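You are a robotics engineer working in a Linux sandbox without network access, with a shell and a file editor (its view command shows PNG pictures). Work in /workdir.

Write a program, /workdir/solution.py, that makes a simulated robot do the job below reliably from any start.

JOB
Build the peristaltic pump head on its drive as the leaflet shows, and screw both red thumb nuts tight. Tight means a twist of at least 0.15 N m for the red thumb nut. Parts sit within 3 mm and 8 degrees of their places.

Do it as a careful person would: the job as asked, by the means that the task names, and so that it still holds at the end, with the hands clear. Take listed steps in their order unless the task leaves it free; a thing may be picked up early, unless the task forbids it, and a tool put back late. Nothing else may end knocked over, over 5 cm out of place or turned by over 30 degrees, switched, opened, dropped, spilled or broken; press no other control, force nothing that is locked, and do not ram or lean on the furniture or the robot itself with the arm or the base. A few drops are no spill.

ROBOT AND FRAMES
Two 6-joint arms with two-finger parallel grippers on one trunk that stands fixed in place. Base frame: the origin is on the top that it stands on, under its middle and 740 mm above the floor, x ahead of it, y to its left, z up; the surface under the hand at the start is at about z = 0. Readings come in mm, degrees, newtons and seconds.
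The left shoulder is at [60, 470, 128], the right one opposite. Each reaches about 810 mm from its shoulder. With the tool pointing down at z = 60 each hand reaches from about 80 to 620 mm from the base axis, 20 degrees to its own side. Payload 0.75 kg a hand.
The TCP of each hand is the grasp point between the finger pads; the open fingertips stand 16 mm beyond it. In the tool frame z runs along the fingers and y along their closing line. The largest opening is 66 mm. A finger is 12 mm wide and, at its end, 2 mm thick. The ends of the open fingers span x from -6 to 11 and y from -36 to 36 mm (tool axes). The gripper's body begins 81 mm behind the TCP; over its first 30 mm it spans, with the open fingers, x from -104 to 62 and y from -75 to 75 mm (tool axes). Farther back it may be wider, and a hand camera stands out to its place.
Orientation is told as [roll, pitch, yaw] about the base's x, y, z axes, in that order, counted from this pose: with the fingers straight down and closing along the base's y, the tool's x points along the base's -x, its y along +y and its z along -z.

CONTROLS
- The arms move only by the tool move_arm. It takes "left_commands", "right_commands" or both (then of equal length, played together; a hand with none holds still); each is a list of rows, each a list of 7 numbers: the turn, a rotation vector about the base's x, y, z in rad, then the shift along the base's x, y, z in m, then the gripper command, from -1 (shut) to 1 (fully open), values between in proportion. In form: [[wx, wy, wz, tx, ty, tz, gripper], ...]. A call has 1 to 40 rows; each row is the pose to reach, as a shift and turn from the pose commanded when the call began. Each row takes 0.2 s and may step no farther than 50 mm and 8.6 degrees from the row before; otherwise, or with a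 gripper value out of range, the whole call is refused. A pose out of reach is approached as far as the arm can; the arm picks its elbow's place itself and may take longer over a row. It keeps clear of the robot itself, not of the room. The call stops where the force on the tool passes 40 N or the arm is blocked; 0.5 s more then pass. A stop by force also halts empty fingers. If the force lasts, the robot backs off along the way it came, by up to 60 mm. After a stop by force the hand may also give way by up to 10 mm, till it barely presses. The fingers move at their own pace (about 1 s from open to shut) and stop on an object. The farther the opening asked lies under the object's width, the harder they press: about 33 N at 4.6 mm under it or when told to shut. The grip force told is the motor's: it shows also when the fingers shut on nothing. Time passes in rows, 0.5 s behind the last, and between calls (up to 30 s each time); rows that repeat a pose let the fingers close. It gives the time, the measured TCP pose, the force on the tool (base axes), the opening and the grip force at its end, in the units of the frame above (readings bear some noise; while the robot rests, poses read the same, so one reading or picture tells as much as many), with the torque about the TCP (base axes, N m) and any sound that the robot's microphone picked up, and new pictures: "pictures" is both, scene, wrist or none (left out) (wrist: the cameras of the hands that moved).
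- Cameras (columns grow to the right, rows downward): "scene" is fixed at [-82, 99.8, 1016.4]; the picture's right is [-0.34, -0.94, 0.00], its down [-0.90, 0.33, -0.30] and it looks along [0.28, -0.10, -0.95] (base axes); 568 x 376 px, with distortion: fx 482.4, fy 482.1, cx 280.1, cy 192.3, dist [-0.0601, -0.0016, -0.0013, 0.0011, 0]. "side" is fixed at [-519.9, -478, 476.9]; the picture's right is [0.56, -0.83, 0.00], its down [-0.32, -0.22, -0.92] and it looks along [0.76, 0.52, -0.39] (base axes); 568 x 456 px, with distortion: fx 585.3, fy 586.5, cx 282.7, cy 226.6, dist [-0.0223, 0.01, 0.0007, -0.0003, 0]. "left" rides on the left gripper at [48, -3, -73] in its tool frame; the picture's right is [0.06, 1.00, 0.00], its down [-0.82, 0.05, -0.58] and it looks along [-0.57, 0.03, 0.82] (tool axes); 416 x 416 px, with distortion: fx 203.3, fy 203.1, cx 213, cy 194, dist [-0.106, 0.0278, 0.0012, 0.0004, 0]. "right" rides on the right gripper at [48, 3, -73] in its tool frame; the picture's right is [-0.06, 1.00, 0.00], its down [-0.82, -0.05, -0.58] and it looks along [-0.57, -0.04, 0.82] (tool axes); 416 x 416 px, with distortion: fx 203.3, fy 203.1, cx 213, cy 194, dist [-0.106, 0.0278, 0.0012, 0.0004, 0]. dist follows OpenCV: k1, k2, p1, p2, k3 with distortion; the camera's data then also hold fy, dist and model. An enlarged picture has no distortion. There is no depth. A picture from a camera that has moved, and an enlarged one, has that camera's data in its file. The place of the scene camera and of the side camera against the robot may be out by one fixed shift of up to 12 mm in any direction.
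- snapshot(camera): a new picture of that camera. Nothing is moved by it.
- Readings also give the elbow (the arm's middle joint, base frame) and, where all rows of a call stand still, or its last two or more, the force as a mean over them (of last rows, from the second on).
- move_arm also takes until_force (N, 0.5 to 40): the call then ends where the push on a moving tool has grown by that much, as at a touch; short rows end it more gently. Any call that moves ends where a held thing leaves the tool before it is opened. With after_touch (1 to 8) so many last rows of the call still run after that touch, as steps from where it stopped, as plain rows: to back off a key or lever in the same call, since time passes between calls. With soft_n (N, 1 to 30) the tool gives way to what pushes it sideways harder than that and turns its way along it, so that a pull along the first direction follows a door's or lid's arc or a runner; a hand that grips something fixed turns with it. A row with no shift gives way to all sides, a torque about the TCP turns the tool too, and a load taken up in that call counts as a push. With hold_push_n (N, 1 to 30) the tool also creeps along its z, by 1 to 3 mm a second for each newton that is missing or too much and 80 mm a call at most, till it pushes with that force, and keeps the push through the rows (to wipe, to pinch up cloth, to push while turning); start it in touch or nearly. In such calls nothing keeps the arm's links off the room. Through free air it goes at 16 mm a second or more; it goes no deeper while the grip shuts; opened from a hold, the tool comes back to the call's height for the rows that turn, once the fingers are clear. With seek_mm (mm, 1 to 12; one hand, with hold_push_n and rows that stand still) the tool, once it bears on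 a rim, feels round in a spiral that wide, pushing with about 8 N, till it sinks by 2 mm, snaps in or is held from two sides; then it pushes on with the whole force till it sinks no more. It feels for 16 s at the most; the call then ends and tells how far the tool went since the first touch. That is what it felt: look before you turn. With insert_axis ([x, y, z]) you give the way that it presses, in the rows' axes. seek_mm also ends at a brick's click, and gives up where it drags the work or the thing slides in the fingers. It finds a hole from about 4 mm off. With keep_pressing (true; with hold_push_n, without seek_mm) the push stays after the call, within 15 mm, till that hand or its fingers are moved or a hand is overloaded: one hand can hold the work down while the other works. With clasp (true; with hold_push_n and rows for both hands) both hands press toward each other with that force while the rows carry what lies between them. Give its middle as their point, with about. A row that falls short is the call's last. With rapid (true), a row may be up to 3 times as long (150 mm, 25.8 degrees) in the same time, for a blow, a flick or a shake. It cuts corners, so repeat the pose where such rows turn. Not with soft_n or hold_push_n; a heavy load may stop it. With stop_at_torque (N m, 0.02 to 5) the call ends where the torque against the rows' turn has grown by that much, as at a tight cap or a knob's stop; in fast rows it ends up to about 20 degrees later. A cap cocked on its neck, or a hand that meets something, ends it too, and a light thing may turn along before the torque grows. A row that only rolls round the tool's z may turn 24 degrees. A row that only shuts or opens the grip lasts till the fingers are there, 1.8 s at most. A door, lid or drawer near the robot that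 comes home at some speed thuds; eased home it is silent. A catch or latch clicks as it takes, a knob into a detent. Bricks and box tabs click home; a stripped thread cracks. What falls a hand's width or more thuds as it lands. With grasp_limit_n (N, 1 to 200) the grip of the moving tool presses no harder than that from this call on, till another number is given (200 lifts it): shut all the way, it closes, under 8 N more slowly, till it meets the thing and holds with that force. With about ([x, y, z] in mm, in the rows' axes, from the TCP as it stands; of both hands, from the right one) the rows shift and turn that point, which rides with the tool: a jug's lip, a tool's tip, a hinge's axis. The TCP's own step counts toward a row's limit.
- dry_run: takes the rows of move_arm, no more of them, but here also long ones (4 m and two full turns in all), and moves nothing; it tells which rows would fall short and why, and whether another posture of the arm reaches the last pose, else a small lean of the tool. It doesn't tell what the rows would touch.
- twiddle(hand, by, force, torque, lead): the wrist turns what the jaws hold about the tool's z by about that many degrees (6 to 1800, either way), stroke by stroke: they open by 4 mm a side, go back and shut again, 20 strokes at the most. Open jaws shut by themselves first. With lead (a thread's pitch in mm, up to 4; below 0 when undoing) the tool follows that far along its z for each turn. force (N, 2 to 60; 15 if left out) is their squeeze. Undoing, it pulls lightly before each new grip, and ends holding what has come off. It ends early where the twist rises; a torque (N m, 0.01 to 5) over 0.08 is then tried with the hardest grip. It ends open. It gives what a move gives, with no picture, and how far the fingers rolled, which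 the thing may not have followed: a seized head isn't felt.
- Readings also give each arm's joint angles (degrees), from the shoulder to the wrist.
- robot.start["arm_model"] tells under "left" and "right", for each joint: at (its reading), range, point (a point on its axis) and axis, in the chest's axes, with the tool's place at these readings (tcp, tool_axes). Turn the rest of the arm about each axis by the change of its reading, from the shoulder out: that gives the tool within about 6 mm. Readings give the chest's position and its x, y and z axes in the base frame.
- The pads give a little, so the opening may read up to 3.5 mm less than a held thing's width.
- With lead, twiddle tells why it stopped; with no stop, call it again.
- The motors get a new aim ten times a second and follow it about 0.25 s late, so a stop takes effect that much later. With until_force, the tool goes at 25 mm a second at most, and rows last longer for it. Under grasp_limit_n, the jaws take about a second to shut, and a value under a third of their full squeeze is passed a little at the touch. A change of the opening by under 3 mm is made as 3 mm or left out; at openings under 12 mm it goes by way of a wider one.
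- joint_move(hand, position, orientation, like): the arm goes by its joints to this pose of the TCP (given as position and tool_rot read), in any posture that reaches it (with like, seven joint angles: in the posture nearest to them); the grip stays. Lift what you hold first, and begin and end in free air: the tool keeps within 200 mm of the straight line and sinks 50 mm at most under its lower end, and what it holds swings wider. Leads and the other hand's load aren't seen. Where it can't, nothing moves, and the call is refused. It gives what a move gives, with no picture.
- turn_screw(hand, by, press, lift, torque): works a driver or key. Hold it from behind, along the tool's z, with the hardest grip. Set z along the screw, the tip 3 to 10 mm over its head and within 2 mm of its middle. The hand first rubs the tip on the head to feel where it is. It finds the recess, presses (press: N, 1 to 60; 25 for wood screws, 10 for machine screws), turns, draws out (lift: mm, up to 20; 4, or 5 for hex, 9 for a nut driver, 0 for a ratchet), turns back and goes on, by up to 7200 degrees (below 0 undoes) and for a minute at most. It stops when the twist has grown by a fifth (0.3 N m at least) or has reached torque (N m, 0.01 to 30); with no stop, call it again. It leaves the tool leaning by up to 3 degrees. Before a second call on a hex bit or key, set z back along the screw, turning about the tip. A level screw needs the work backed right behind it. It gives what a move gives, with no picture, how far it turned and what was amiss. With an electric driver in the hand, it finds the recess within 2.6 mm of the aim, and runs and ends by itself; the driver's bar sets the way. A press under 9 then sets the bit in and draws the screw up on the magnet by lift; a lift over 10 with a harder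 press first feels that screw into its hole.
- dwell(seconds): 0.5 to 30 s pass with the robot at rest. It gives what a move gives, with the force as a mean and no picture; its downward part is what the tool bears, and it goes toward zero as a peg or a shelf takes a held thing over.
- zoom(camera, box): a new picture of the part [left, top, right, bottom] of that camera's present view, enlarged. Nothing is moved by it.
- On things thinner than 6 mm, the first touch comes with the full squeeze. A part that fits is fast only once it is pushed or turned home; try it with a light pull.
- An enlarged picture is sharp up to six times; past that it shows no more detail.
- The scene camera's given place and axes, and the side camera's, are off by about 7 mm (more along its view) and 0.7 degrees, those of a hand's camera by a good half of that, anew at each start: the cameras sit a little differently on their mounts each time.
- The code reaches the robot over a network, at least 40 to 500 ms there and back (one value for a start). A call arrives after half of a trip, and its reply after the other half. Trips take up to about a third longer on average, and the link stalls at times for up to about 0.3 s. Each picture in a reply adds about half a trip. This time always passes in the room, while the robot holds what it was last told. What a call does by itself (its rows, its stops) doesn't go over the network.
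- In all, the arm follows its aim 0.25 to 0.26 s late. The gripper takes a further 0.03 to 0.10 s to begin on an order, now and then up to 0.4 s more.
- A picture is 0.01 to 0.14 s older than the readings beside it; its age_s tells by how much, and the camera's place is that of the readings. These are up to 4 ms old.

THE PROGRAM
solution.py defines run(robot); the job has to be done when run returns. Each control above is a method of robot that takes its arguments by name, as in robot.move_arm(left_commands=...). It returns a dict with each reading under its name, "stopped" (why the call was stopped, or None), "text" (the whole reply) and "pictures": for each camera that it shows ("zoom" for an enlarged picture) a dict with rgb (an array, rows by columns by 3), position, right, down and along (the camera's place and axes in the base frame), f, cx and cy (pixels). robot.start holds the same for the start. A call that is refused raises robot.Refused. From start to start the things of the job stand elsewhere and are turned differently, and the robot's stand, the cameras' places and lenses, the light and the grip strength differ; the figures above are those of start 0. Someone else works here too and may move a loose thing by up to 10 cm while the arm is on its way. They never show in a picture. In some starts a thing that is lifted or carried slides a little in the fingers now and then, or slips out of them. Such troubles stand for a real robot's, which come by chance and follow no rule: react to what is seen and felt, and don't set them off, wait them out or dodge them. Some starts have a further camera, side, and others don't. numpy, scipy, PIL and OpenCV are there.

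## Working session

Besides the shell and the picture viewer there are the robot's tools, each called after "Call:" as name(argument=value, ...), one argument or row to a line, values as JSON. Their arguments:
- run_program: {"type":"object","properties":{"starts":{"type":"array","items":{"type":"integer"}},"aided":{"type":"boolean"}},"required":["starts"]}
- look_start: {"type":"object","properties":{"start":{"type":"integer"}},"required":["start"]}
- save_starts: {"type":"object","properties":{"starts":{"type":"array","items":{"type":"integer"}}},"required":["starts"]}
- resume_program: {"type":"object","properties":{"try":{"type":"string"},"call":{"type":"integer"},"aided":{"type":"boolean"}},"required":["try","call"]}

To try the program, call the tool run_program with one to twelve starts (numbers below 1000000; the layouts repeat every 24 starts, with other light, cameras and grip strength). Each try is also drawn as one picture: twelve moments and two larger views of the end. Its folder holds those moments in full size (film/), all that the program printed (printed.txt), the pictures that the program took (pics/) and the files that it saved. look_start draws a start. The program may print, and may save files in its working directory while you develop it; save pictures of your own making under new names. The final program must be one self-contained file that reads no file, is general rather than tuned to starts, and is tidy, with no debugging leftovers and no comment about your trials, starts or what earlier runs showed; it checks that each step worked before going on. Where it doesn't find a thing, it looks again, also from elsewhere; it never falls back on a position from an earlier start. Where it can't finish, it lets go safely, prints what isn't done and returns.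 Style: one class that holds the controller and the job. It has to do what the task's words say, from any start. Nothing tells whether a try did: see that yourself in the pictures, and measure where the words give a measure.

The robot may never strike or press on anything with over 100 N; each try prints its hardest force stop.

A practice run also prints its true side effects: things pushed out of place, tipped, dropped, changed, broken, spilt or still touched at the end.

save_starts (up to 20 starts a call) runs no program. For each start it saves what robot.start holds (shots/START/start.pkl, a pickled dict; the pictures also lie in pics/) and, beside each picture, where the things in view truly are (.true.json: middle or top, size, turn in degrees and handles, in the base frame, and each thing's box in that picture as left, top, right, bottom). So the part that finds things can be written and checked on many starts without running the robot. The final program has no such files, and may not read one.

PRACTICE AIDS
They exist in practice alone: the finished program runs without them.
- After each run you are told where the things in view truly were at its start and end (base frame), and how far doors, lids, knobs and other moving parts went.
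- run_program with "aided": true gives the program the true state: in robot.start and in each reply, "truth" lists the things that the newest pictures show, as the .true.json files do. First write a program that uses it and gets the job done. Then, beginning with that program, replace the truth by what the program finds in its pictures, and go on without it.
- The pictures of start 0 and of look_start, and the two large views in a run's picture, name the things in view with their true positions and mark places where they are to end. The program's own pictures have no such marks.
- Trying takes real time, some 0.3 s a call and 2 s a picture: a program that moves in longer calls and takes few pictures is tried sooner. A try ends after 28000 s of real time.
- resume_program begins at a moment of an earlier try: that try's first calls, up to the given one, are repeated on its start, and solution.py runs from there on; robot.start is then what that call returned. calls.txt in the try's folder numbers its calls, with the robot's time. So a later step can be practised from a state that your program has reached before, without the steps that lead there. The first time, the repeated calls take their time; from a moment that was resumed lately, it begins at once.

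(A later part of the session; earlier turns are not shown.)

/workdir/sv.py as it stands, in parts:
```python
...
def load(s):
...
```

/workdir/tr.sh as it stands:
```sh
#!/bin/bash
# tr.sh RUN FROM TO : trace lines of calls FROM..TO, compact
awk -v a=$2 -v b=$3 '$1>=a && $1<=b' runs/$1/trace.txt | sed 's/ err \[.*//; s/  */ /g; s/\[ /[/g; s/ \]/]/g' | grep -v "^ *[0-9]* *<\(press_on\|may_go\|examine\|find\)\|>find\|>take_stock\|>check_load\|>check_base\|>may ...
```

View /workdir/runs/030_start173/film.png

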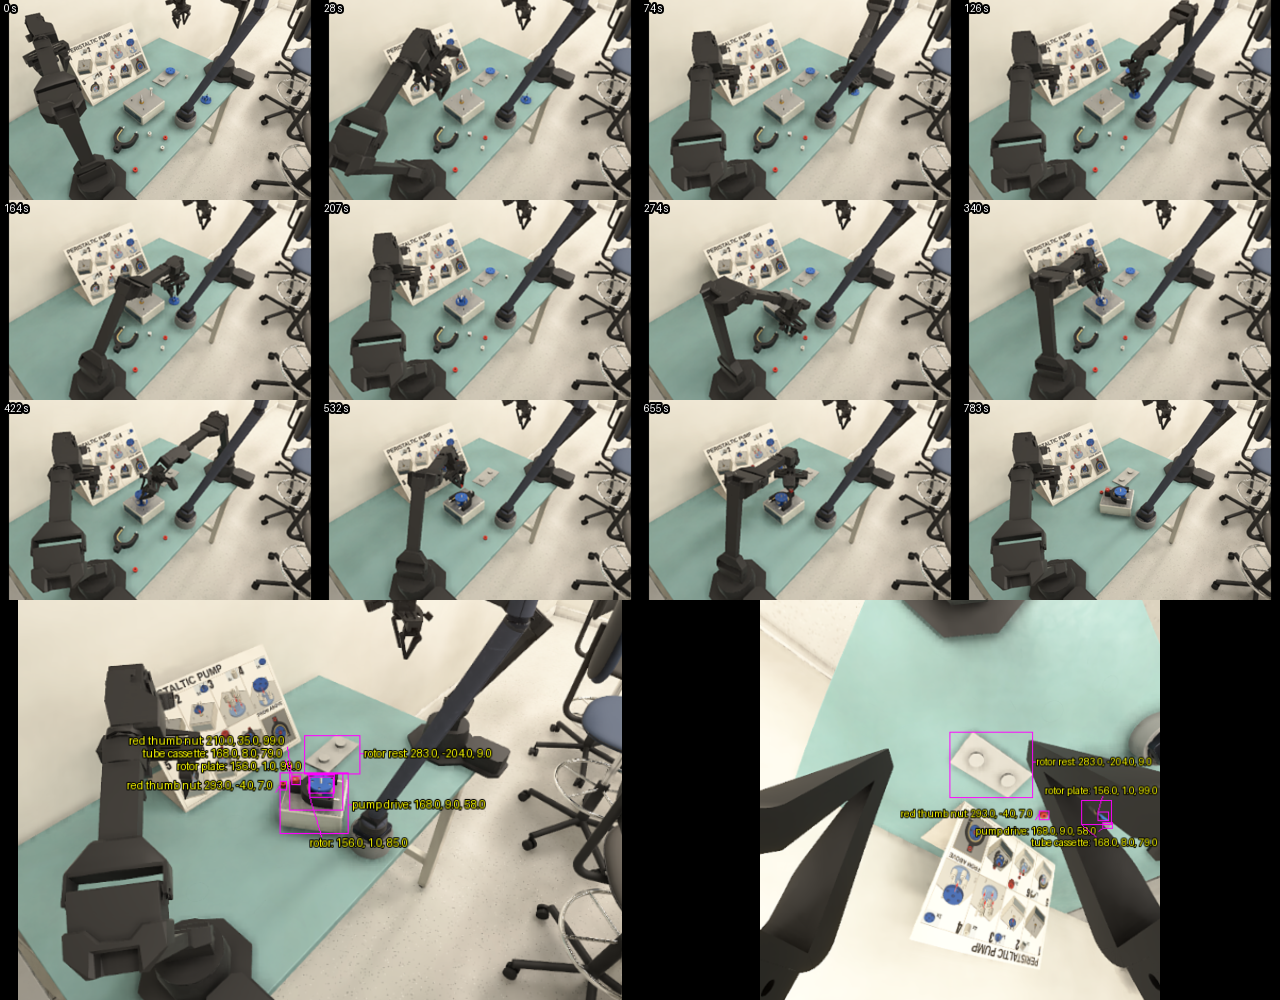

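```bash
cd /workdir && ./tr.sh 030_start173 366 442 165 | grep -v ">settle\|>grip_nut" | sed 's/mv [0-9]* went//'
```

```text
366  [-0.4 0.1 -0.6] off [-0.2 0.1 0.4 0.1 0. 0.3] F [0.1 -0.4 4.6] w 18.4 j157 M0.03 0.2 
366 <stroke []
367  [-0.1 0.4 0.1] off [-0.1 0.4 0.1 0.1 -0. -0.3] F [-0.7 4. -0.3] w 32.8 j157 M0.01 
368  [-0.1 -0.7 -2.] off [-0.2 -0.8 -2. -0.2 0.2 -0.7] F [-0.2 -2.8 1.7] w 32.8 j-152 M-0.01 
369 fit nut 0.88/138 at [192.7 27.6 93.6] yaw 0.0 tilt 0.2 d [-0.6 -0.2 0.2 -0.2 0.1 0.]
370  [0.4 0.3 -0.1] off [0.4 0.3 -0.1 0.2 -0.1 0.5] F [-1.2 2.5 1.5] w 18.8 j-153 M-0.03 
370 >stroke L nut[192.7 27.6 93.6] 156.9 91.9 [16]
371  [0. -0. 0.] off [-0. 0. 0. -0.1 0. 0.2] F [0.6 0.6 0.5] w 18.8 j-141 M-0.02 
372  [0.2 -0.2 -0.1] off [0.2 -0.2 -0.1 -0. 0.2 0.3] F [1.2 -1.1 1.5] w 18.8 j-111 M0.03 
373  [-0.4 0.1 -0.5] off [-0.2 0.1 0.4 0.4 -0.1 0.4] F [0.5 -3.1 10.1] w 18.8 j156 M0.04 0.2 
373 <stroke []
374  [-0.1 0.3 0.1] off [-0.1 0.3 0.1 0.1 -0. -0.5] F [-0.7 4.1 -1.7] w 32.0 j157 M0.03 
375  [0.2 -0.8 -5.4] off [0.1 -0.9 -5.4 0.2 0.4 -0.5] F [0.7 -0.7 1.1] w 32.0 j-152 M-0.01 
376 fit nut 0.89/139 at [193.3 27.6 92.8] yaw 0.0 tilt 0.3 d [0.5 -0.1 0.1 -0.3 0.1 0.]
377  [-0.7 2.6 6.2] off [-1. 1.7 0.7 0.4 0.3 0.2] F [0.3 -1.1 -2.6] w 32.0 j-153 M0.03 
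378  [1.6 -2.5 0.3] off [0.6 -0.8 0.9 -0.3 -0.2 -0.] F [1.2 -4.7 0.8] w 32.0 j-152 M0.02 
379  [-1. -0. -0.2] off [-0.3 -0.8 0.8 -0.3 0.1 -0.5] F [1.1 -3.7 0.7] w 32.0 j-152 M-0.01 
380  [0.3 0.5 -0.1] off [-0.1 -0.3 0.7 -0.2 -0. -0.2] F [1.1 1.5 0.9] w 32.0 j-152 M-0.01 
381  [0.2 0.1 -0.2] off [0.2 0.1 -0.2 0.1 -0. 0.5] F [-0.2 1.3 1.8] w 18.4 j-153 M0.01 
381 >stroke L nut[193.3 27.6 92.8] 156.9 91.9 [19]
382  [0.1 -0. -0.1] off [0.1 -0. -0.1 -0.1 0.1 0.2] F [-1. 2.4 1.7] w 18.4 j-141 M0.05 
383  [0.2 -0.2 -0.1] off [0.1 -0.2 -0.1 0. -0.1 0.] F [-0.1 0.8 -0.7] w 18.4 j-111 M0.06 
384  [-0.2 -0.6 -0.2] off [-0.2 -0.4 0.8 -0.1 0.1 0.6] F [-1.5 3.6 1.8] w 18.4 j-10 M0.01 0.2 
385  [-0.2 0. 0.] off [-0.1 0. 0. 0. 0.1 0.6] F [-1.2 4. -0.7] w 18.4 j19 M0.12 
386  [0.1 0.4 -0.1] off [0.2 0.4 -0.1 0.3 -0.1 0.2] F [-1.6 3.9 2.1] w 18.8 j49 M0.19 
387  [-0. 0.1 -0.1] off [0. 0.1 -0.1 -0. -0.1 -0.1] F [-0.7 -1. 4.4] w 18.8 j55 M0.11 
388  [3. 1. 0.1] off [3. 0.9 0.1 0.2 -0.4 0.3] F [2.9 -0.8 7.6] w 18.4 j85 M0.07 
389  [3.7 -2.2 -0.2] off [3.7 -2.3 -0.2 -0.8 -0.4 0.6] F [4.6 -4.1 0.] w 15.6 j114 M0.19 
389 PRINT the fingers have lost the nut
390  [0.9 -0.5 0.5] off [0.9 -0.5 0.5 -0.1 -0.2 -0.4] F [0. 0.4 0.1] w 32.0 j115 M-0.01 
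391  [-3.1 0.2 19.1] off [-3.1 0.2 0.6 0.1 0.3 -0.8] F [-0.6 -0.5 -4.5] w 32.0 j115 M-0.02 
391 >travel L [193.3 27.6 134.1] 32.4
392  [-6.1 0.6 3.3] off [-1.2 -0.2 1.9 -0. 0.2 -0.4] F [-0.7 5.1 -2.1] w 32.0 j115 M-0.03 
393 fit drive with cassette 0.71/292 at [195. 91.9 -0.5] yaw 177.4 tilt 0.4 d [-0.5 0.4 0. 0.1 -0.1 -0.6]
393 >run_down L nut[191.9 27.9 92.] 91.8
394  [-1.8 -0.3 0.7] off [-1.9 -0.4 0.7 0. -0.2 -1.1] F [-1.5 5.2 -1.8] w 32.0 j-154 M-0.04 
395 fit nut 0.87/135 at [191.8 28.1 92.2] yaw -0.6 tilt 0.0 d [-0.1 0.3 0.2 -0.1 0.1 -0.]
396  [-0.4 2.5 -23.8] off [-2.2 0.3 0.2 0.2 0. 0.1] F [1.3 -1.8 3.4] w 32.0 j-154 M0.05 
397  [0.8 0.6 -1.] off [-1.4 0.9 -0.8 0.3 0. 0.] F [-1.9 1.6 0.3] w 32.0 j-154 M0.03 
398  [0.9 -0.8 1.] off [-0.5 0.1 0.2 0.2 -0.1 0.] F [-2.8 6.8 -1.5] w 32.0 j-154 M0.04 
399  [0.7 -1.4 1.2] off [0.7 -1.4 1.2 -0.3 -0. -0.] F [-3. 8.1 1.5] w 18.8 j-154 M-0.02 
399 >stroke L nut[191.8 28.1 92.2] 155.5 91.8 [0.0]
400  [-0.7 -0.7 0.] off [-0.7 -0.7 0. -0.2 0.1 1.3] F [-1.2 0.8 1.8] w 18.4 j-143 M0.23 
401  [-0.4 -0.5 -0.2] off [-0.4 -0.5 -0.2 -0.2 0.2 0.1] F [-1.3 1.2 2.7] w 18.4 j-137 M0.26 
402  [-0.5 -0.7 0.1] off [-0.5 -0.7 0.1 -0.1 -0. -0.1] F [-1.3 -2.2 5.4] w 18.4 j-131 M0.17 
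403  [-1.2 -0.5 0.] off [-1.2 -0.5 0. -0.1 -0.1 -0.6] F [-2.7 -1.9 5.1] w 18.0 j-125 M0.11 
404  [-6.2 0.3 -0.1] off [-6.3 0.4 -0.1 0.3 1. -1.] F [-7.1 4.3 6.2] w 13.6 j-94 M-0.01 
404 PRINT the fingers have lost the nut
405  [9.3 1. -0.] off [9.3 1. -0. -0.1 -1.2 0.3] F [-0.2 -0.6 2.2] w 32.4 j-94 M0.00 
406  [0.8 0.3 18.1] off [0.8 0.3 0. -0.1 -0.3 -0.4] F [-0.3 -0.3 -4.2] w 32.4 j-93 M0.00 
406 >travel L [191.8 28.1 134.] 32.4
407  [-0.3 1.3 1.6] off [1.2 0.3 -0.4 -0.3 -0.1 -0.] F [0. 0. -2.5] w 32.4 j-93 M-0.01 
408 fit drive with cassette 0.71/314 at [194.7 92.8 -0.1] yaw 177.3 tilt 0.4 d [-0.3 0.9 0.3 0.4 -0.1 -0.1]
408 >run_down L nut[191.3 28.4 91.9] 91.7
409  [-0.3 0.8 1.8] off [-0.2 0.7 1.8 0.3 0.1 -1.] F [-0.2 1.4 -1.8] w 32.4 j-152 M-0.03 
410 fit nut 0.79/123 at [191.5 28.2 92.1] yaw -0.0 tilt 0.3 d [0.2 -0.2 0.2 -0.1 0.1 0.]
411  [0.3 1.2 -22.5] off [1.2 1.1 0.3 0.3 0.1 0.5] F [1.2 -1.3 2.7] w 32.4 j-152 M-0.02 
412  [-0.4 -0. -0.5] off [0.8 1.1 -0.2 0.3 0.1 0.1] F [0.2 1. 1.9] w 32.4 j-152 M-0.01 
413  [0.5 -1.2 -0.6] off [1.3 -0.1 -0.8 -0.1 -0. 0.1] F [1.5 -4.3 1.7] w 32.4 j-152 M0.00 
414  [-0.7 0.8 -0.2] off [0.6 0.7 -1. 0.3 -0.1 0.1] F [2.4 -6.1 0.1] w 32.4 j-152 M-0.02 
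415  [0.1 -0.4 1.6] off [0.7 0.3 0.6 -0.1 -0.2 0.1] F [1.8 -5.3 -0.9] w 32.4 j-152 M-0.03 
416  [0. -0.1 1.] off [0. -0.1 1. -0.2 0. 0.] F [2.5 -6.6 -0.5] w 18.8 j-152 M-0.02 
416 >stroke L nut[191.5 28.2 92.1] 157.0 91.7 [0.0]
417  [0.2 0.1 0.1] off [0.2 0.1 0.1 -0. -0.1 1.2] F [2.6 -6.3 0.2] w 18.8 j-141 M0.26 
418  [0.1 -0. 0.1] off [0.1 0. 0.1 -0. 0. 0.5] F [1.6 -3.6 -0.7] w 18.8 j-136 M0.24 
419  [0.2 0. 0.2] off [0.2 0. 0.2 0.1 -0. 0.1] F [0.5 -0.2 -2.2] w 18.8 j-130 M0.18 
420  [0. 0.1 0.] off [-0. 0.1 0. -0.1 -0.1 -0.1] F [2. -4.9 -0.6] w 18.8 j-124 M0.14 
421  [2.4 -0.1 0.5] off [2.4 -0.1 0.5 -0.1 0. 0.] F [2.4 -1.1 -4.4] w 19.2 j-94 M0.17 
422  [-1.8 -1.5 0.4] off [-1.8 -1.4 0.4 -0.2 -0.1 -0.4] F [1.7 -1.9 0.3] w 18.8 j-63 M0.12 
423  [-0.9 -0.2 0.4] off [-0.9 -0.1 0.4 0. 0.1 -0.] F [1.2 -3. 0.3] w 18.8 j-33 M0.15 
424  [-1.6 3.5 0.] off [-1.6 3.5 0. 1. 0.2 0.3] F [-1.4 2.6 1.5] w 18.4 j-4 M0.17 
425  [2.7 3.1 0.3] off [2.8 3.1 0.3 0.2 -0.1 -0.3] F [1.3 8.7 2.4] w 15.6 j27 M-0.12 
425 PRINT the fingers have lost the nut
426  [-1. -3.2 0.8] off [-1. -3.2 0.8 -0.9 0.2 -0.6] F [-0.4 1.2 -1.8] w 32.0 j27 M0.03 
427  [0.3 -1.7 14.7] off [0.3 -1.7 -0. -0.4 -0.1 -0.3] F [0. -0.2 -5.2] w 32.0 j28 M0.02 
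427 >travel L [191.5 28.2 133.7] 32.4
428  [-1.6 -2.9 0.9] off [-0.1 -1.4 -1.1 -0.4 -0.1 -0.4] F [-2.1 8.1 -2.2] w 32.0 j28 M0.00 
429 fit drive with cassette 0.66/255 at [195.2 91. 0.2] yaw 177.2 tilt 0.2 d [0.6 -1.8 0.3 -0.2 0.2 -0.1]
429 >run_down L nut[192.2 26.7 92.3] 92.3
430  [-0.1 -0.3 -0.] off [-0.1 -0.5 -0. 0.3 0. -1.] F [-1.7 5.9 -0.2] w 32.0 j-151 M0.01 
431 fit nut 0.89/139 at [191.9 26.5 92.1] yaw -0.1 tilt 0.5 d [-0.3 -0.2 -0.2 -0.2 0.1 0.]
432  [-0.3 0.2 -20.5] off [-1.2 -1. -0.5 0.1 -0. 0.5] F [0.2 -0.8 3.] w 32.0 j-152 M-0.03 
433  [-0.1 0.5 -1.2] off [-1.3 -0.5 -1.7 0.1 0.1 0.] F [1. -5.5 0.4] w 32.0 j-151 M0.01 
434  [0.2 0.8 0.2] off [-1.1 0.3 -1.5 0.2 0. -0.1] F [0.4 -1.8 -2.2] w 32.0 j-151 M0.00 
435  [0.9 -0.3 1.7] off [-0.2 -0. 0.2 0. -0. 0.] F [-0.1 -0.3 -2.9] w 32.0 j-151 M0.01 
436  [-0.1 -0.1 1.] off [-0.1 -0.1 1. -0.1 -0.1 -0.] F [0.5 -2.9 -3.3] w 18.8 j-151 M-0.02 
436 >stroke L nut[191.9 26.5 92.1] 157.8 92.3 [0.0]
437  [0.1 -0.7 0.2] off [0.1 -0.7 0.2 -0.3 0.3 1.3] F [-0.3 -1.5 -4.4] w 18.4 j-140 M0.24 
438  [-0.5 -0.6 0.] off [-0.5 -0.6 0. -0.2 0. 0.4] F [0.5 -6.4 -3.] w 18.4 j-135 M0.24 
439  [-0.6 -0.6 0.] off [-0.6 -0.6 0. -0.1 0.1 0.1] F [-0.5 -4.5 -5.] w 18.8 j-129 M0.26 
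440  [-1.3 -0.6 0.4] off [-1.3 -0.6 0.4 0. 0. -0.5] F [-1.2 -3.6 -5.8] w 18.4 j-122 M0.12 
441  [-5.9 -0.3 0.4] off [-6. -0.2 0.4 0. 0.6 -0.7] F [-4.8 -2.3 -0.4] w 14.4 j-92 M-0.03 
441 PRINT the fingers have lost the nut
442  [7.8 1.5 0.9] off [7.8 1.5 0.9 -0. -1. -0.1] F [-0.4 1.7 -4.7] w 32.8 j-92 M0.03 
```

```bash
cd /workdir && ./tr.sh 030_start176 380 432 165 | grep -v ">settle\|>grip_nut"| sed 's/mv [0-9]* went//'; echo; ./tr.sh 030_start176 508 552 165 | grep -v ">settle\|>grip_nut"| sed 's/mv [0-9]* went//'
```

```text
380  [-0.2 -2.7 -0.2] off [-0.2 -2.6 0.7 -0.6 -0. 0.1] F [0.6 -2.6 0.9] w 18.6 j-8 M0.06 0.2 
381  [-0.7 -0.3 -0.1] off [-0.7 -0.3 -0.1 0.1 0.1 0.4] F [-1.4 0.1 3.4] w 18.6 j22 M0.05 
382  [-0.6 0.5 -0.3] off [-0.6 0.5 -0.3 0.2 -0.2 -0.1] F [-2. 0.4 2.7] w 18.6 j52 M0.01 
383  [-0.5 0.4 -0.2] off [-0.5 0.4 -0.2 0.1 0.1 -0.1] F [-0.3 -1.4 12.2] w 18.6 j82 M0.04 
384  [-0.3 0.7 -0.1] off [-0.3 0.7 -0.1 0.1 -0.1 0.2] F [-1. 1.5 6.1] w 18.6 j111 M0.07 
385  [0. 0.6 -0.4] off [-0. 0.6 -0.4 0.1 0.1 0.2] F [0.2 1.7 11.2] w 18.6 j141 M0.08 
386  [0.1 0.2 -0.1] off [0.1 0.2 -0.1 0. -0. 0.2] F [1.1 -1.2 12.9] w 18.6 j152 M0.02 
386 <stroke []
387  [-0.5 0.1 0.1] off [-0.5 0.1 0.1 0.1 0.1 -0.3] F [-1.7 2.8 -1.2] w 32.6 j153 M-0.01 
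388  [0.8 -0.2 -2.1] off [0.7 -0.2 -2.1 -0.2 0.3 -1.] F [1.4 -2.4 2.9] w 32.6 j-156 M-0.01 
389 fit nut 0.87/136 at [230.7 98.5 91.7] yaw 0.0 tilt 0.2 d [0.1 0. -0. -0.2 0. 0.]
390  [0.8 -0. 2.7] off [-0.1 -0.6 0.1 0.1 0.2 0.6] F [-1.7 1.3 -3.] w 32.6 j-157 M0.00 
391  [0.4 0.1 0.2] off [0.4 0.1 0.2 0. -0.1 0.] F [-0.6 -0.4 0.6] w 18.9 j-157 M-0.03 
391 >stroke L nut[230.7 98.5 91.7] 152.6 91.7 [25]
392  [0.2 0. 0.1] off [0.2 0. 0.1 -0.1 0. 0.7] F [1.2 -1.7 -0.4] w 18.9 j-145 M0.06 
393  [0.5 -0.1 -0.1] off [0.5 -0.1 -0.1 -0.1 0. 0.4] F [2.4 -4.1 -1.7] w 18.9 j-116 M0.01 
394  [0.1 -0.2 -0.2] off [0.1 -0.2 -0.2 -0.1 -0. 0.4] F [0.5 -4.5 -2.9] w 18.9 j-86 M0.02 
395  [-0. -0.3 -0.1] off [0. -0.3 -0.1 -0. -0. 0.1] F [0. -0.4 -4.9] w 18.9 j-56 M0.02 
396  [-0.3 -0.4 0.1] off [-0.3 -0.4 0.1 -0.1 0.1 0.1] F [-0.1 -0.9 -6.6] w 18.9 j-26 M0.02 
397  [-0.4 -0.3 -0.] off [-0.4 -0.3 -0. 0. -0. -0.1] F [1.6 -2.9 -2.6] w 18.9 j4 M0.04 
398  [-0.5 -0. 0.] off [-0.5 -0. 0. 0.1 -0. 0.6] F [0.5 -2.4 -0.9] w 18.9 j33 M0.09 
399  [-0.3 0.3 0.] off [-0.3 0.3 0. 0.1 0.1 0.4] F [-1. -3.2 0.4] w 18.6 j63 M0.23 
400  [0. 0.1 0.] off [0. 0.1 0. -0. -0. 0.4] F [0. -2.6 0.8] w 18.6 j68 M0.27 
401  [0. 0.1 0.] off [0. 0.1 0. -0. -0. -0.1] F [-2.2 -1.9 -0.1] w 18.9 j74 M0.25 
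402  [0.1 0.1 0.2] off [0.1 0.1 0.2 0. 0.1 0.1] F [-0.4 -2.8 -0.5] w 18.9 j80 M0.22 
403  [0.2 0.1 0.] off [0.2 0.1 0. 0. -0.1 -0.2] F [-0.3 -2.7 -0.9] w 18.9 j87 M0.12 
404  [3.4 -0. 0.] off [3.4 -0.1 0. -0.3 -0.4 0.1] F [3.3 -6. -0.1] w 18.2 j117 M0.20 
405  [0.8 -0.1 0.3] off [0.8 -0.1 0.3 -0.1 -0.1 -0.] F [3. -6.9 -2.] w 18.2 j123 M0.22 
406  [0.8 -0.5 -0.] off [0.8 -0.5 -0. -0.2 -0.1 -0.4] F [4.4 -7.2 -0.2] w 17.6 j129 M0.10 
407  [1.3 -1.5 1.3] off [1.3 -1.5 1.3 -0.3 -0.3 -0.3] F [4.8 -8.9 -1.4] w 12.5 j153 M0.05 
407 <stroke [6]
408  [-0.4 0. 0.1] off [-0.4 0. 0.1 -0. 0.1 -0.3] F [-0.9 2.1 -1.] w 32.3 j153 M-0.03 
409  [-4.9 3.5 -2.9] off [-5. 3.5 -2.9 1.2 0.1 -1.5] F [0.1 -0.5 -1.8] w 32.3 j-157 M-0.01 
410 fit nut 0.38/60 at [229.8 98.1 92.1] yaw 0.0 tilt 0.1 d [-0.9 -0.5 0.4 0.1 -0. 0.]
410 PRINT the nut isn't made out on its thread
411  [0.1 -0.2 0.4] off [0.1 -0.2 0.4 -0.1 -0.1 0.6] F [0.2 -0.2 -1.4] w 32.3 j-157 M-0.05 
412  [-0.1 1.5 20.5] off [-0.1 1.5 0.4 0.1 -0.1 0.1] F [1. -1.8 -3.5] w 32.3 j-157 M0.02 
412 >travel L [230.7 98.5 133.7] 32.4
413  [-1.3 -1.8 1.7] off [-0.5 1. 0. 0.2 -0.2 0.] F [-3.2 6.3 -1.] w 32.3 j-157 M0.01 
414 fit drive with cassette 0.80/315 at [220.6 39.5 -0.2] yaw -6.7 tilt 0.2 d [0.1 5.1 -0.1 0.3 0.2 2.6]
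414 >run_down L nut[228.2 103.5 91.9] 91.9
415  [0.3 -0.3 0.3] off [0.3 -0.3 0.3 -0.1 -0. -0.] F [-2.4 5. -0.7] w 32.3 j-157 M-0.02 
416 fit nut 0.80/125 at [228.3 102.9 91.9] yaw 2.7 tilt 0.3 d [0.1 -0.6 0. -0.1 0. 0.]
417  [-2.4 5.5 -22.7] off [-0.2 0.6 -1.1 0. -0.2 -0.1] F [0.6 -2.2 2.8] w 32.3 j-157 M-0.01 
418  [0.6 0.6 -0.7] off [0.6 0.6 -0.7 0.2 0.3 0.1] F [1. 1.3 4.9] w 18.9 j-157 M-0.01 
418 >stroke L nut[228.3 102.9 91.9] 152.6 91.9 [0.0]
419  [0.5 0.6 -0.1] off [0.5 0.6 -0.1 0. 0.1 0.6] F [-0.5 2.6 0.2] w 18.6 j-145 M0.17 
420  [0.4 0.2 0.] off [0.4 0.2 0. 0. -0. 0.6] F [-0.7 1.4 1.4] w 18.6 j-140 M0.26 
421  [0.2 0.1 -0.1] off [0.2 0.1 -0.1 -0. 0. 0.5] F [0.8 3.6 0.3] w 18.9 j-134 M0.22 
422  [0.4 0.1 0.] off [0.4 0.1 0. 0. -0.1 0.1] F [1.5 3.3 0.7] w 18.9 j-129 M0.22 
423  [0.5 0.3 0.] off [0.5 0.3 0. 0. -0.1 0.] F [2.2 2.8 -0.4] w 18.9 j-123 M0.15 
424  [0.8 0.3 0.2] off [0.8 0.3 0.2 0.1 -0.2 0.1] F [2.9 0.5 -0.5] w 18.6 j-117 M0.19 
425  [0.7 -0.1 -0.1] off [0.7 -0.1 -0.1 0.1 -0.1 0.8] F [3.5 -0.8 -1.6] w 18.6 j-112 M0.27 
426  [1. 0.2 -0.] off [1. 0.2 -0. -0.1 -0. 0.2] F [4.3 -0.7 -3.4] w 18.9 j-106 M0.30 
426 <stroke [8]
427  [0.3 -0. 0.] off [0.3 -0. 0. 0.1 -0.1 -0.3] F [-1. 0.3 -0.7] w 32.6 j-105 M0.01 
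427 <run_down True
428  [-3.6 -0.1 22.4] off [-3.6 -0.1 1.1 0.1 0.3 -1.1] F [1.1 -0.4 -4.6] w 32.6 j-105 M0.02 
428 >travel L [228.3 102.9 133.9] 32.4
429  [-3.4 -4.6 2.2] off [-1.9 -0.6 1.3 -0.2 0.1 -0.5] F [-2.9 5.5 -1.6] w 32.6 j-104 M0.04 
430 fit drive with cassette 0.64/302 at [220.8 39.6 -0.7] yaw -6.5 tilt 0.3 d [0.1 0.1 -0.4 0. 0.1 0.1]
430 >seated L nut[228.4 102.9 91.5] [228.4 103. 91.5] 0.0
431 fit nut 0.81/126 at [228.2 103.2 91.6] yaw -6.5 tilt 0.4 d [-0.2 0.2 0.1 0.1 0.1 0.]
431 fit nut 0.81/126 at [228.1 103.1 91.9] yaw -6.5 tilt 0.5 d [-0.4 0.1 -4.6 0.2 0.1 0.]
431 <seated True
431 CHECKPOINT 431
431 >fit_part nut
431 >fetch nut [[221.2 39.4 102.2]]
431 >take L nut[17.4 142.9 -5.] grip(20.4, 6, 0)/330
431 >travel L [17.9 142.7 59.5] 32.4
432  [-209. 39.4 -75.2] off [-0.6 -1. 0.5 0.2 0.2 -0.8] F [-0.2 0.2 1.8] w 32.6 j-67 M-0.01 
432 >examine L nut[17.4 142.9 -5.]

508 fit nut 0.92/144 at [221.3 39.8 103.3] yaw 0.0 tilt 0.2 d [0.1 -0.3 -0.1 -0.2 -0. 0.]
509  [-2. -0.7 -2.] off [-0.4 0.2 -0. -0.2 -0.1 0.3] F [-1.2 1. 1.4] w 32.6 j-153 M0.00 
510  [0.6 0.8 -1.7] off [0.6 0.8 -1.7 0.4 0.1 0.1] F [-0.5 6.1 0.6] w 18.9 j-153 M0.02 
510 >stroke L nut[221.3 39.8 103.3] 156.8 102.5 [19]
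511  [0.5 -0.1 -0.1] off [0.5 -0.1 -0.1 -0. -0.1 0.4] F [1.1 3.4 0.7] w 18.9 j-141 M0.06 
512  [1.2 -0.5 -0.1] off [1.2 -0.5 -0.1 -0.1 0. 0.4] F [1.6 1.2 0.4] w 18.9 j-112 M0.02 
513  [-0.1 -3.5 -0.] off [-0.1 -3.4 0.9 -0.8 -0.2 0.3] F [3.4 -7. 4.5] w 18.9 j-28 M0.04 0.2 
514  [-1.5 1. -0.5] off [-1.4 1. -0.5 0.3 0.1 0.5] F [0.7 -3.9 6.2] w 18.6 j1 M0.16 
515  [-0.1 0.2 -0.2] off [-0.1 0.2 -0.2 0.2 -0.1 0.5] F [1. -4. 8.4] w 18.6 j7 M0.17 
516  [-0.1 0.2 -0.1] off [-0.1 0.2 -0.1 0. -0.1 0.2] F [-0.1 0.1 3.9] w 18.6 j12 M0.24 
517  [0. 0.1 0.] off [0. 0.1 0. 0.1 0. 0.4] F [-0.3 -2.1 5.7] w 18.6 j18 M0.23 
518  [-0.2 0.1 0.1] off [-0.2 0.1 0.1 0.1 0. 0.2] F [-1.4 1.8 3.2] w 18.6 j24 M0.23 
519  [0.1 0.2 -0.2] off [0.1 0.2 -0.2 -0. 0. 0.1] F [0.8 -2.8 7.7] w 18.9 j30 M0.20 
520  [0. 0.2 -0.1] off [0. 0.2 -0.1 0.1 -0.1 -0.3] F [0.1 -1.9 4.2] w 18.9 j36 M0.18 
521  [0.1 -0. -0.1] off [0.1 -0. -0.1 0. -0.1 -0.2] F [-0.9 1.2 2.7] w 18.6 j42 M0.12 
522  [3.2 1.9 -0.5] off [3.2 1.9 -0.5 0.3 -0.2 0.6] F [2.6 0.4 7.7] w 18.2 j72 M0.16 
523  [0.8 0.2 -0.1] off [0.8 0.2 -0.1 0. -0.2 -0.] F [4. -1.1 9.5] w 18.2 j78 M0.23 
524  [1. 0.1 -0.1] off [1. 0.1 -0.1 -0.1 -0.1 -0.4] F [5. 1.5 1.4] w 17.6 j84 M0.06 
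525  [4.1 -1.1 0.8] off [4.1 -1.2 0.8 -0.4 -0.4 -0.4] F [0.9 -1.9 1.3] w 0.0 j115 M0.00 w 2 (left hand): the held thing left the tool; the comman
525 PRINT the fingers have lost the nut
526  [-0.2 1.1 17.9] off [-0.2 1.1 -3.6 0.4 0.1 0.1] F [-0.4 -1.6 -4.1] w 0.0 j115 M0.00 
526 >travel L [221.3 39.8 144.6] 32.4
527  [-10.6 -2.3 3.3] off [-1.5 0.1 -2.3 0.1 0.1 0.] F [0.7 -2. -3.6] w 32.0 j114 M-0.03 
528 fit drive with cassette 0.28/147 at [215.4 38.5 0.5] yaw -8.4 tilt 0.6 d [-5.7 -0.8 0.9 -0.5 0.1 -1.8]
528 >face [221.1 39.3 -0.4] 270
528 >go_over L [192.7 115.2 -0.4] 269.6 -69.5
528 >travel L [192.7 115.2 269.6] 66.0
529  [-27.5 76.5 125.4] off [-0.4 1.1 -2. 0.1 0.1 -0.2] F [1.1 -5.6 -0.1] w 65.9 j-1 M0.01 
529 <face L
530 >sight_drive L .
530 fit drive with cassette* 0.75/752 at [213.5 40.5 0.5] yaw -10.2 tilt 0.2 d [-1.2 1.6 0.5 -0.2 -0. -10.2]
531 fit drive with cassette 0.74/745 at [214.1 40.4 -0.2] yaw -10.0 tilt 0.1 d [0.5 -0.1 -0.7 0.3 -0. 0.2]
531 <sight_drive .
531 PRINT the drive had to be looked for anew
532  [-0. 0.2 0.9] off [-0. 0.2 0.9 -0. -0. 0.4] F [1.7 -4.3 0.3] w 32.0 j-1 M-0.02 
533  [-0.1 0.1 0.2] off [-0.1 0.1 0.2 -0.1 -0. -0.] F [1.8 -4. 0.] w 32.0 j-1 M-0.01 
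533 >travel L [213.8 40.4 144.8] 32.4
534  [21.4 -76.1 -125.8] off [-0.2 0.2 -1.9 0. -0. -0.2] F [-2.7 6.8 -0.9] w 32.0 j-2 M-0.03 
535 fit drive with cassette 0.79/437 at [214.6 40.2 -0.5] yaw -10.0 tilt 0.0 d [0.6 -0.2 -0.3 -0.3 -0.1 0.]
535 >run_down L nut[214.1 40.7 102.5] 102.4
536  [0.7 -2.1 0.5] off [0.6 -2.3 0.5 -0.2 -0.1 -0.5] F [-1.4 7.2 -1.5] w 32.0 j-151 M0.00 
537 fit nut 0.91/142 at [214.3 40.1 102.7] yaw -3.5 tilt 0.0 d [0.2 -0.6 0.1 -0.2 0. -0.]
538  [0.1 3. -19.6] off [-0.2 0.2 0.7 -0.3 -0.2 0.4] F [0.1 -1.1 2.4] w 32.0 j-152 M-0.01 
539  [0.5 0.7 -2.1] off [0.5 0.7 -2.1 0.4 0. 0.] F [-1.7 3.5 0.7] w 18.9 j-152 M0.01 
539 >stroke L nut[214.3 40.1 102.7] 158.2 102.4 [0.0]
540  [0.5 0.4 -0.1] off [0.5 0.4 -0.1 -0. 0.1 0.8] F [-2.1 4.3 0.6] w 18.9 j-140 M0.12 
541  [1.8 -0. 0.2] off [1.8 0. 0.2 -0.1 -0.1 0.6] F [1.1 0.4 2.1] w 18.9 j-111 M0.14 
542  [3.5 -1.1 -0.] off [3.5 -1.1 -0. -0.5 -0.2 1.1] F [3.7 -3.8 -0.5] w 18.9 j-82 M0.24 
543  [-0.9 -0.9 -0.1] off [-0.9 -0.9 -0.1 -0.1 -0.1 -0.6] F [3. -4.1 2.5] w 18.6 j-75 M0.13 
544  [-4.2 -1.1 -0.] off [-4.2 -1.1 -0. 0. 0.2 -0.5] F [1. -2.2 4.7] w 18.6 j-45 M0.10 
545  [-1.3 0.7 -0.3] off [-1.2 0.7 -0.3 0.3 0.2 -0.] F [0. -2.3 3.9] w 18.6 j-15 M0.10 
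546  [-0.1 3.8 -0.7] off [-0. 3.8 -0.7 0.9 0. 0.4] F [-3.4 7.6 7.1] w 18.2 j15 M0.26 
547  [0.3 -0.2 -0.1] off [0.3 -0.2 -0.1 -0.2 -0.2 -0.1] F [-1.3 0.1 10.] w 18.6 j21 M0.07 
548  [2.9 1.2 -0.5] off [2.9 1.2 -0.5 0.1 0. 0.1] F [1. 4.2 3.7] w 17.6 j51 M0.03 
549  [11.5 1.8 0.1] off [11.5 1.7 0.1 -0.3 -1.2 0.2] F [1.3 -1.7 2.4] w 0.0 j82 M0.00 w 2 (left hand): the held thing left the tool; the comman
549 PRINT the fingers have lost the nut
550  [-0.1 0.8 18.] off [-0.1 0.8 -4.2 0.4 0.2 0.1] F [-0.5 -0.1 -4.9] w 0.0 j82 M0.03 
550 >travel L [214.3 40.1 144.4] 32.4
551  [-14.5 -7.6 6.2] off [-0.1 -0.2 -0.1 0.3 -0.2 0.1] F [1.2 -0.8 3.2] w 32.0 j80 M-0.02 
552 fit drive with cassette 0.85/467 at [214.3 39.1 -0.2] yaw -10.1 tilt 0.0 d [-0.3 -1.1 0.3 -0.3 0.3 -0.1]
552 >run_down L nut[214.6 39.5 102.7] 102.7
```

```bash
cd /workdir && ./tr.sh 030_start173 445 476 150 | grep -v ">settle\|>grip_nut" | sed 's/mv [0-9]* went//' | cut -c1-125; python3 - <<'EOF'
import pickle,glob
for f in sorted(glob.glob('runs/02[59]*/log.pkl')+glob.glob('runs/030*/log.pkl')):
    L=pickle.load(open(f,'rb'))
    g=[max(e['r'].get(h+'_grip_force',0) for e in L if 'r' in e) for h in ('left','right')]
    print(f[5:17],g,end='; ')
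EOF
```

```text
445 fit drive with cassette 0.71/316 at [195.3 91.3 0.1] yaw 177.3 tilt 0.6 d [0.1 0.3 -0.2 0.3 -0.3 0.1]
445 >run_down L nut[191.5 26.4 91.8] 91.8
446  [0.2 -0.1 -0.7] off [0.3 -0.2 -0.7 0.4 0.2 -1.] F [-2.7 7.6 -2.3] w 32.8 j-150 M0.01 
447 fit nut 0.79/124 at [191.9 26.7 92.] yaw 0.0 tilt 0.3 d [0.3 0.3 0.2 -0.1 0.1 -0.]
448  [-0.1 0.9 -22.4] off [1.1 0.3 -1. 0.2 -0.1 0.6] F [0.4 -1.4 3.7] w 32.8 j-151 M0.03 
449  [-0.5 0.5 -0.] off [0.6 0.9 -1. 0.3 -0. 0.2] F [-1. 1.9 -1.7] w 32.8 j-150 M0.01 
450  [-0.2 -0.3 0.1] off [0.4 0.6 -0.9 0.2 0.1 0.1] F [1.1 -5.1 -0.3] w 32.8 j-150 M0.01 
451  [-0.2 -0.2 0.2] off [-0.2 -0.2 0.2 -0.1 0. 0.] F [1.5 -4.4 -0.3] w 18.8 j-150 M0.00 
451 >stroke L nut[191.9 26.7 92.] 158.8 91.8 [0.0]
452  [0.5 -0.2 0.1] off [0.5 -0.2 0.1 -0. -0.1 1.] F [1.9 -6.2 -0.3] w 18.8 j-139 M0.22 
453  [0.1 0.1 0.1] off [0.1 0.1 0.1 -0.1 0. 0.6] F [1.7 -4.9 -0.6] w 18.8 j-134 M0.27 
454  [0.3 -0. 0.1] off [0.3 0. 0.1 0. -0. 0.] F [2.2 -6.2 -0.4] w 18.8 j-128 M0.21 
455  [0.2 0.2 -0.1] off [0.2 0.2 -0.1 0. -0.1 -0.2] F [2.4 -5.9 -0.3] w 18.8 j-122 M0.14 
456  [2. -0.2 0.9] off [2. -0.2 0.9 -0.2 -0.1 0.3] F [1.7 -1.7 -1.9] w 19.2 j-92 M0.15 
457  [-1.1 -1.7 -0.1] off [-1.1 -1.6 -0.1 -0.4 0.1 -0.1] F [3.1 -7.7 -0.2] w 19.2 j-62 M0.14 
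458  [-1.2 -0.3 0.3] off [-1.2 -0.2 0.3 -0. 0. -0.1] F [1.4 -4.8 0.2] w 19.2 j-32 M0.14 
459  [-0.9 0.1 0.2] off [-0.9 0.1 0.2 0.1 -0. -0.1] F [-0.4 -2.6 -0.5] w 19.2 j-2 M0.15 
460  [-0.4 0.2 0.1] off [-0.3 0.2 0.1 -0. 0.1 -0.1] F [1.1 -8.7 1.7] w 18.8 j28 M0.15 
461  [-0.4 0. 0.1] off [-0.3 -0. 0.1 -0.2 -0. 0.2] F [1.1 -3.9 -0.2] w 19.2 j58 M0.15 
462  [-0.4 0.4 0.1] off [-0.4 0.4 0.1 0.1 0.1 0.1] F [0.5 -3.3 0.] w 19.2 j88 M0.16 
463  [3.8 -0.3 0.4] off [3.8 -0.4 0.4 -0.5 -0.5 0.] F [2.5 -7. -1.4] w 18.4 j118 M0.09 
464  [-2.4 -2. 0.4] off [-2.4 -2. 0.4 -0.4 0.4 -0.] F [1.7 -11.9 -5.1] w 16.0 j148 M0.16 
465  [-2.3 -1.9 0.5] off [-2.3 -1.9 0.5 -0.3 -0.1 -0.5] F [0.4 -11.8 -4.8] w 12.8 j159 M0.10 
465 <stroke [0.2 0.2 0.2]
466  [1.7 2.5 0.3] off [1.7 2.5 0.3 0.6 -0.4 -1.] F [2.2 -6. -1.2] w 32.8 j160 M0.02 
467  [-2.7 4.4 1.1] off [-2.8 4.4 1.1 0.3 -0.2 -4.6] F [-3.3 9.1 -7.9] w 32.0 j-147 M-1.00 
468 fit nut 0.25/39 at [192.9 27.2 91.9] yaw 0.0 tilt 0.0 d [1. 0.5 0.1 0. 0. 0.]
468 PRINT the nut isn't made out on its thread
469  [0.1 -0. 0.1] off [0.1 -0. 0.1 0. 0. 0.1] F [-2.9 9.2 -6.2] w 32.0 j-147 M-1.03 
470  [2.6 -0. 16.2] off [2.6 -0. 0.9 -0.3 -0. 3.8] F [1.3 0.3 -4.3] w 32.8 j-150 M-0.02 
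470 >travel L [191.9 26.7 133.8] 32.4
471  [1.7 -3.4 0.7] off [1.6 -0.6 -0.4 0.1 -0.3 0.8] F [-3.3 8. -2.4] w 32.8 j-151 M-0.05 
472 fit drive with cassette 0.06/27 at [194.7 90.7 0.1] yaw 176.8 tilt 0.5 d [-0.6 -0.5 0. -0.1 0. -0.5]
472 >face [195.3 91.3 0.1] 270
472 >go_over L [168. 167.5 0.1] 270.1 -70.3
472 >travel L [168. 167.5 270.1] 66.0
473  [-24.9 141.1 136.4] off [0.6 -0.4 -0.3 -0. 0.2 0.5] F [2.4 -5.3 2.] w 65.6 j-3 M0.01 
473 <face L
474 >sight_drive L .
474 fit drive with cassette* 0.77/613 at [157.6 2.3 -0.1] yaw -57.7 tilt 0.4 d [-0.5 9.5 -0.1 0.3 0.3 -57.7]
475 fit drive with cassette 0.77/615 at [158.5 1.1 0.2] yaw -57.5 tilt 0.2 d [0.9 -1.2 0.3 -0.3 -0.2 0.3]
475 <sight_drive .
475 PRINT the drive had to be looked for anew
476  [0.2 1.2 0.4] off [0.2 1.2 0.4 0. -0.1 0.1] F [1.7 -6.2 1.6] w 32.8 j-3 M-0.01 
476 PRINT Gave up: a nut isn't tight on its seat. Not done: nut, nut.
476 >withdraw L
476 >park L
476 >travel L [200. 360. 300.] 66.0
025_start120 [33.7, 33.8]; 025_start122 [33.5, 33.9]; 025_start123 [0.2, 33.7]; 025_start124 [33.5, 33.5]; 025_start130 [0.2, 0.2]; 025_start143 [0.3, 0.2]; 029_start146 [33.8, 33.7]; 029_start148 [33.9, 33.5]; 029_start154 [0.2, 31.7]; 030_start173 [27.9, 27.6]; 030_start176 [26.9, 26.6]; 030_start182 [33.7, 33.7]; 030_start190 [33.9, 33.5]; 
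```

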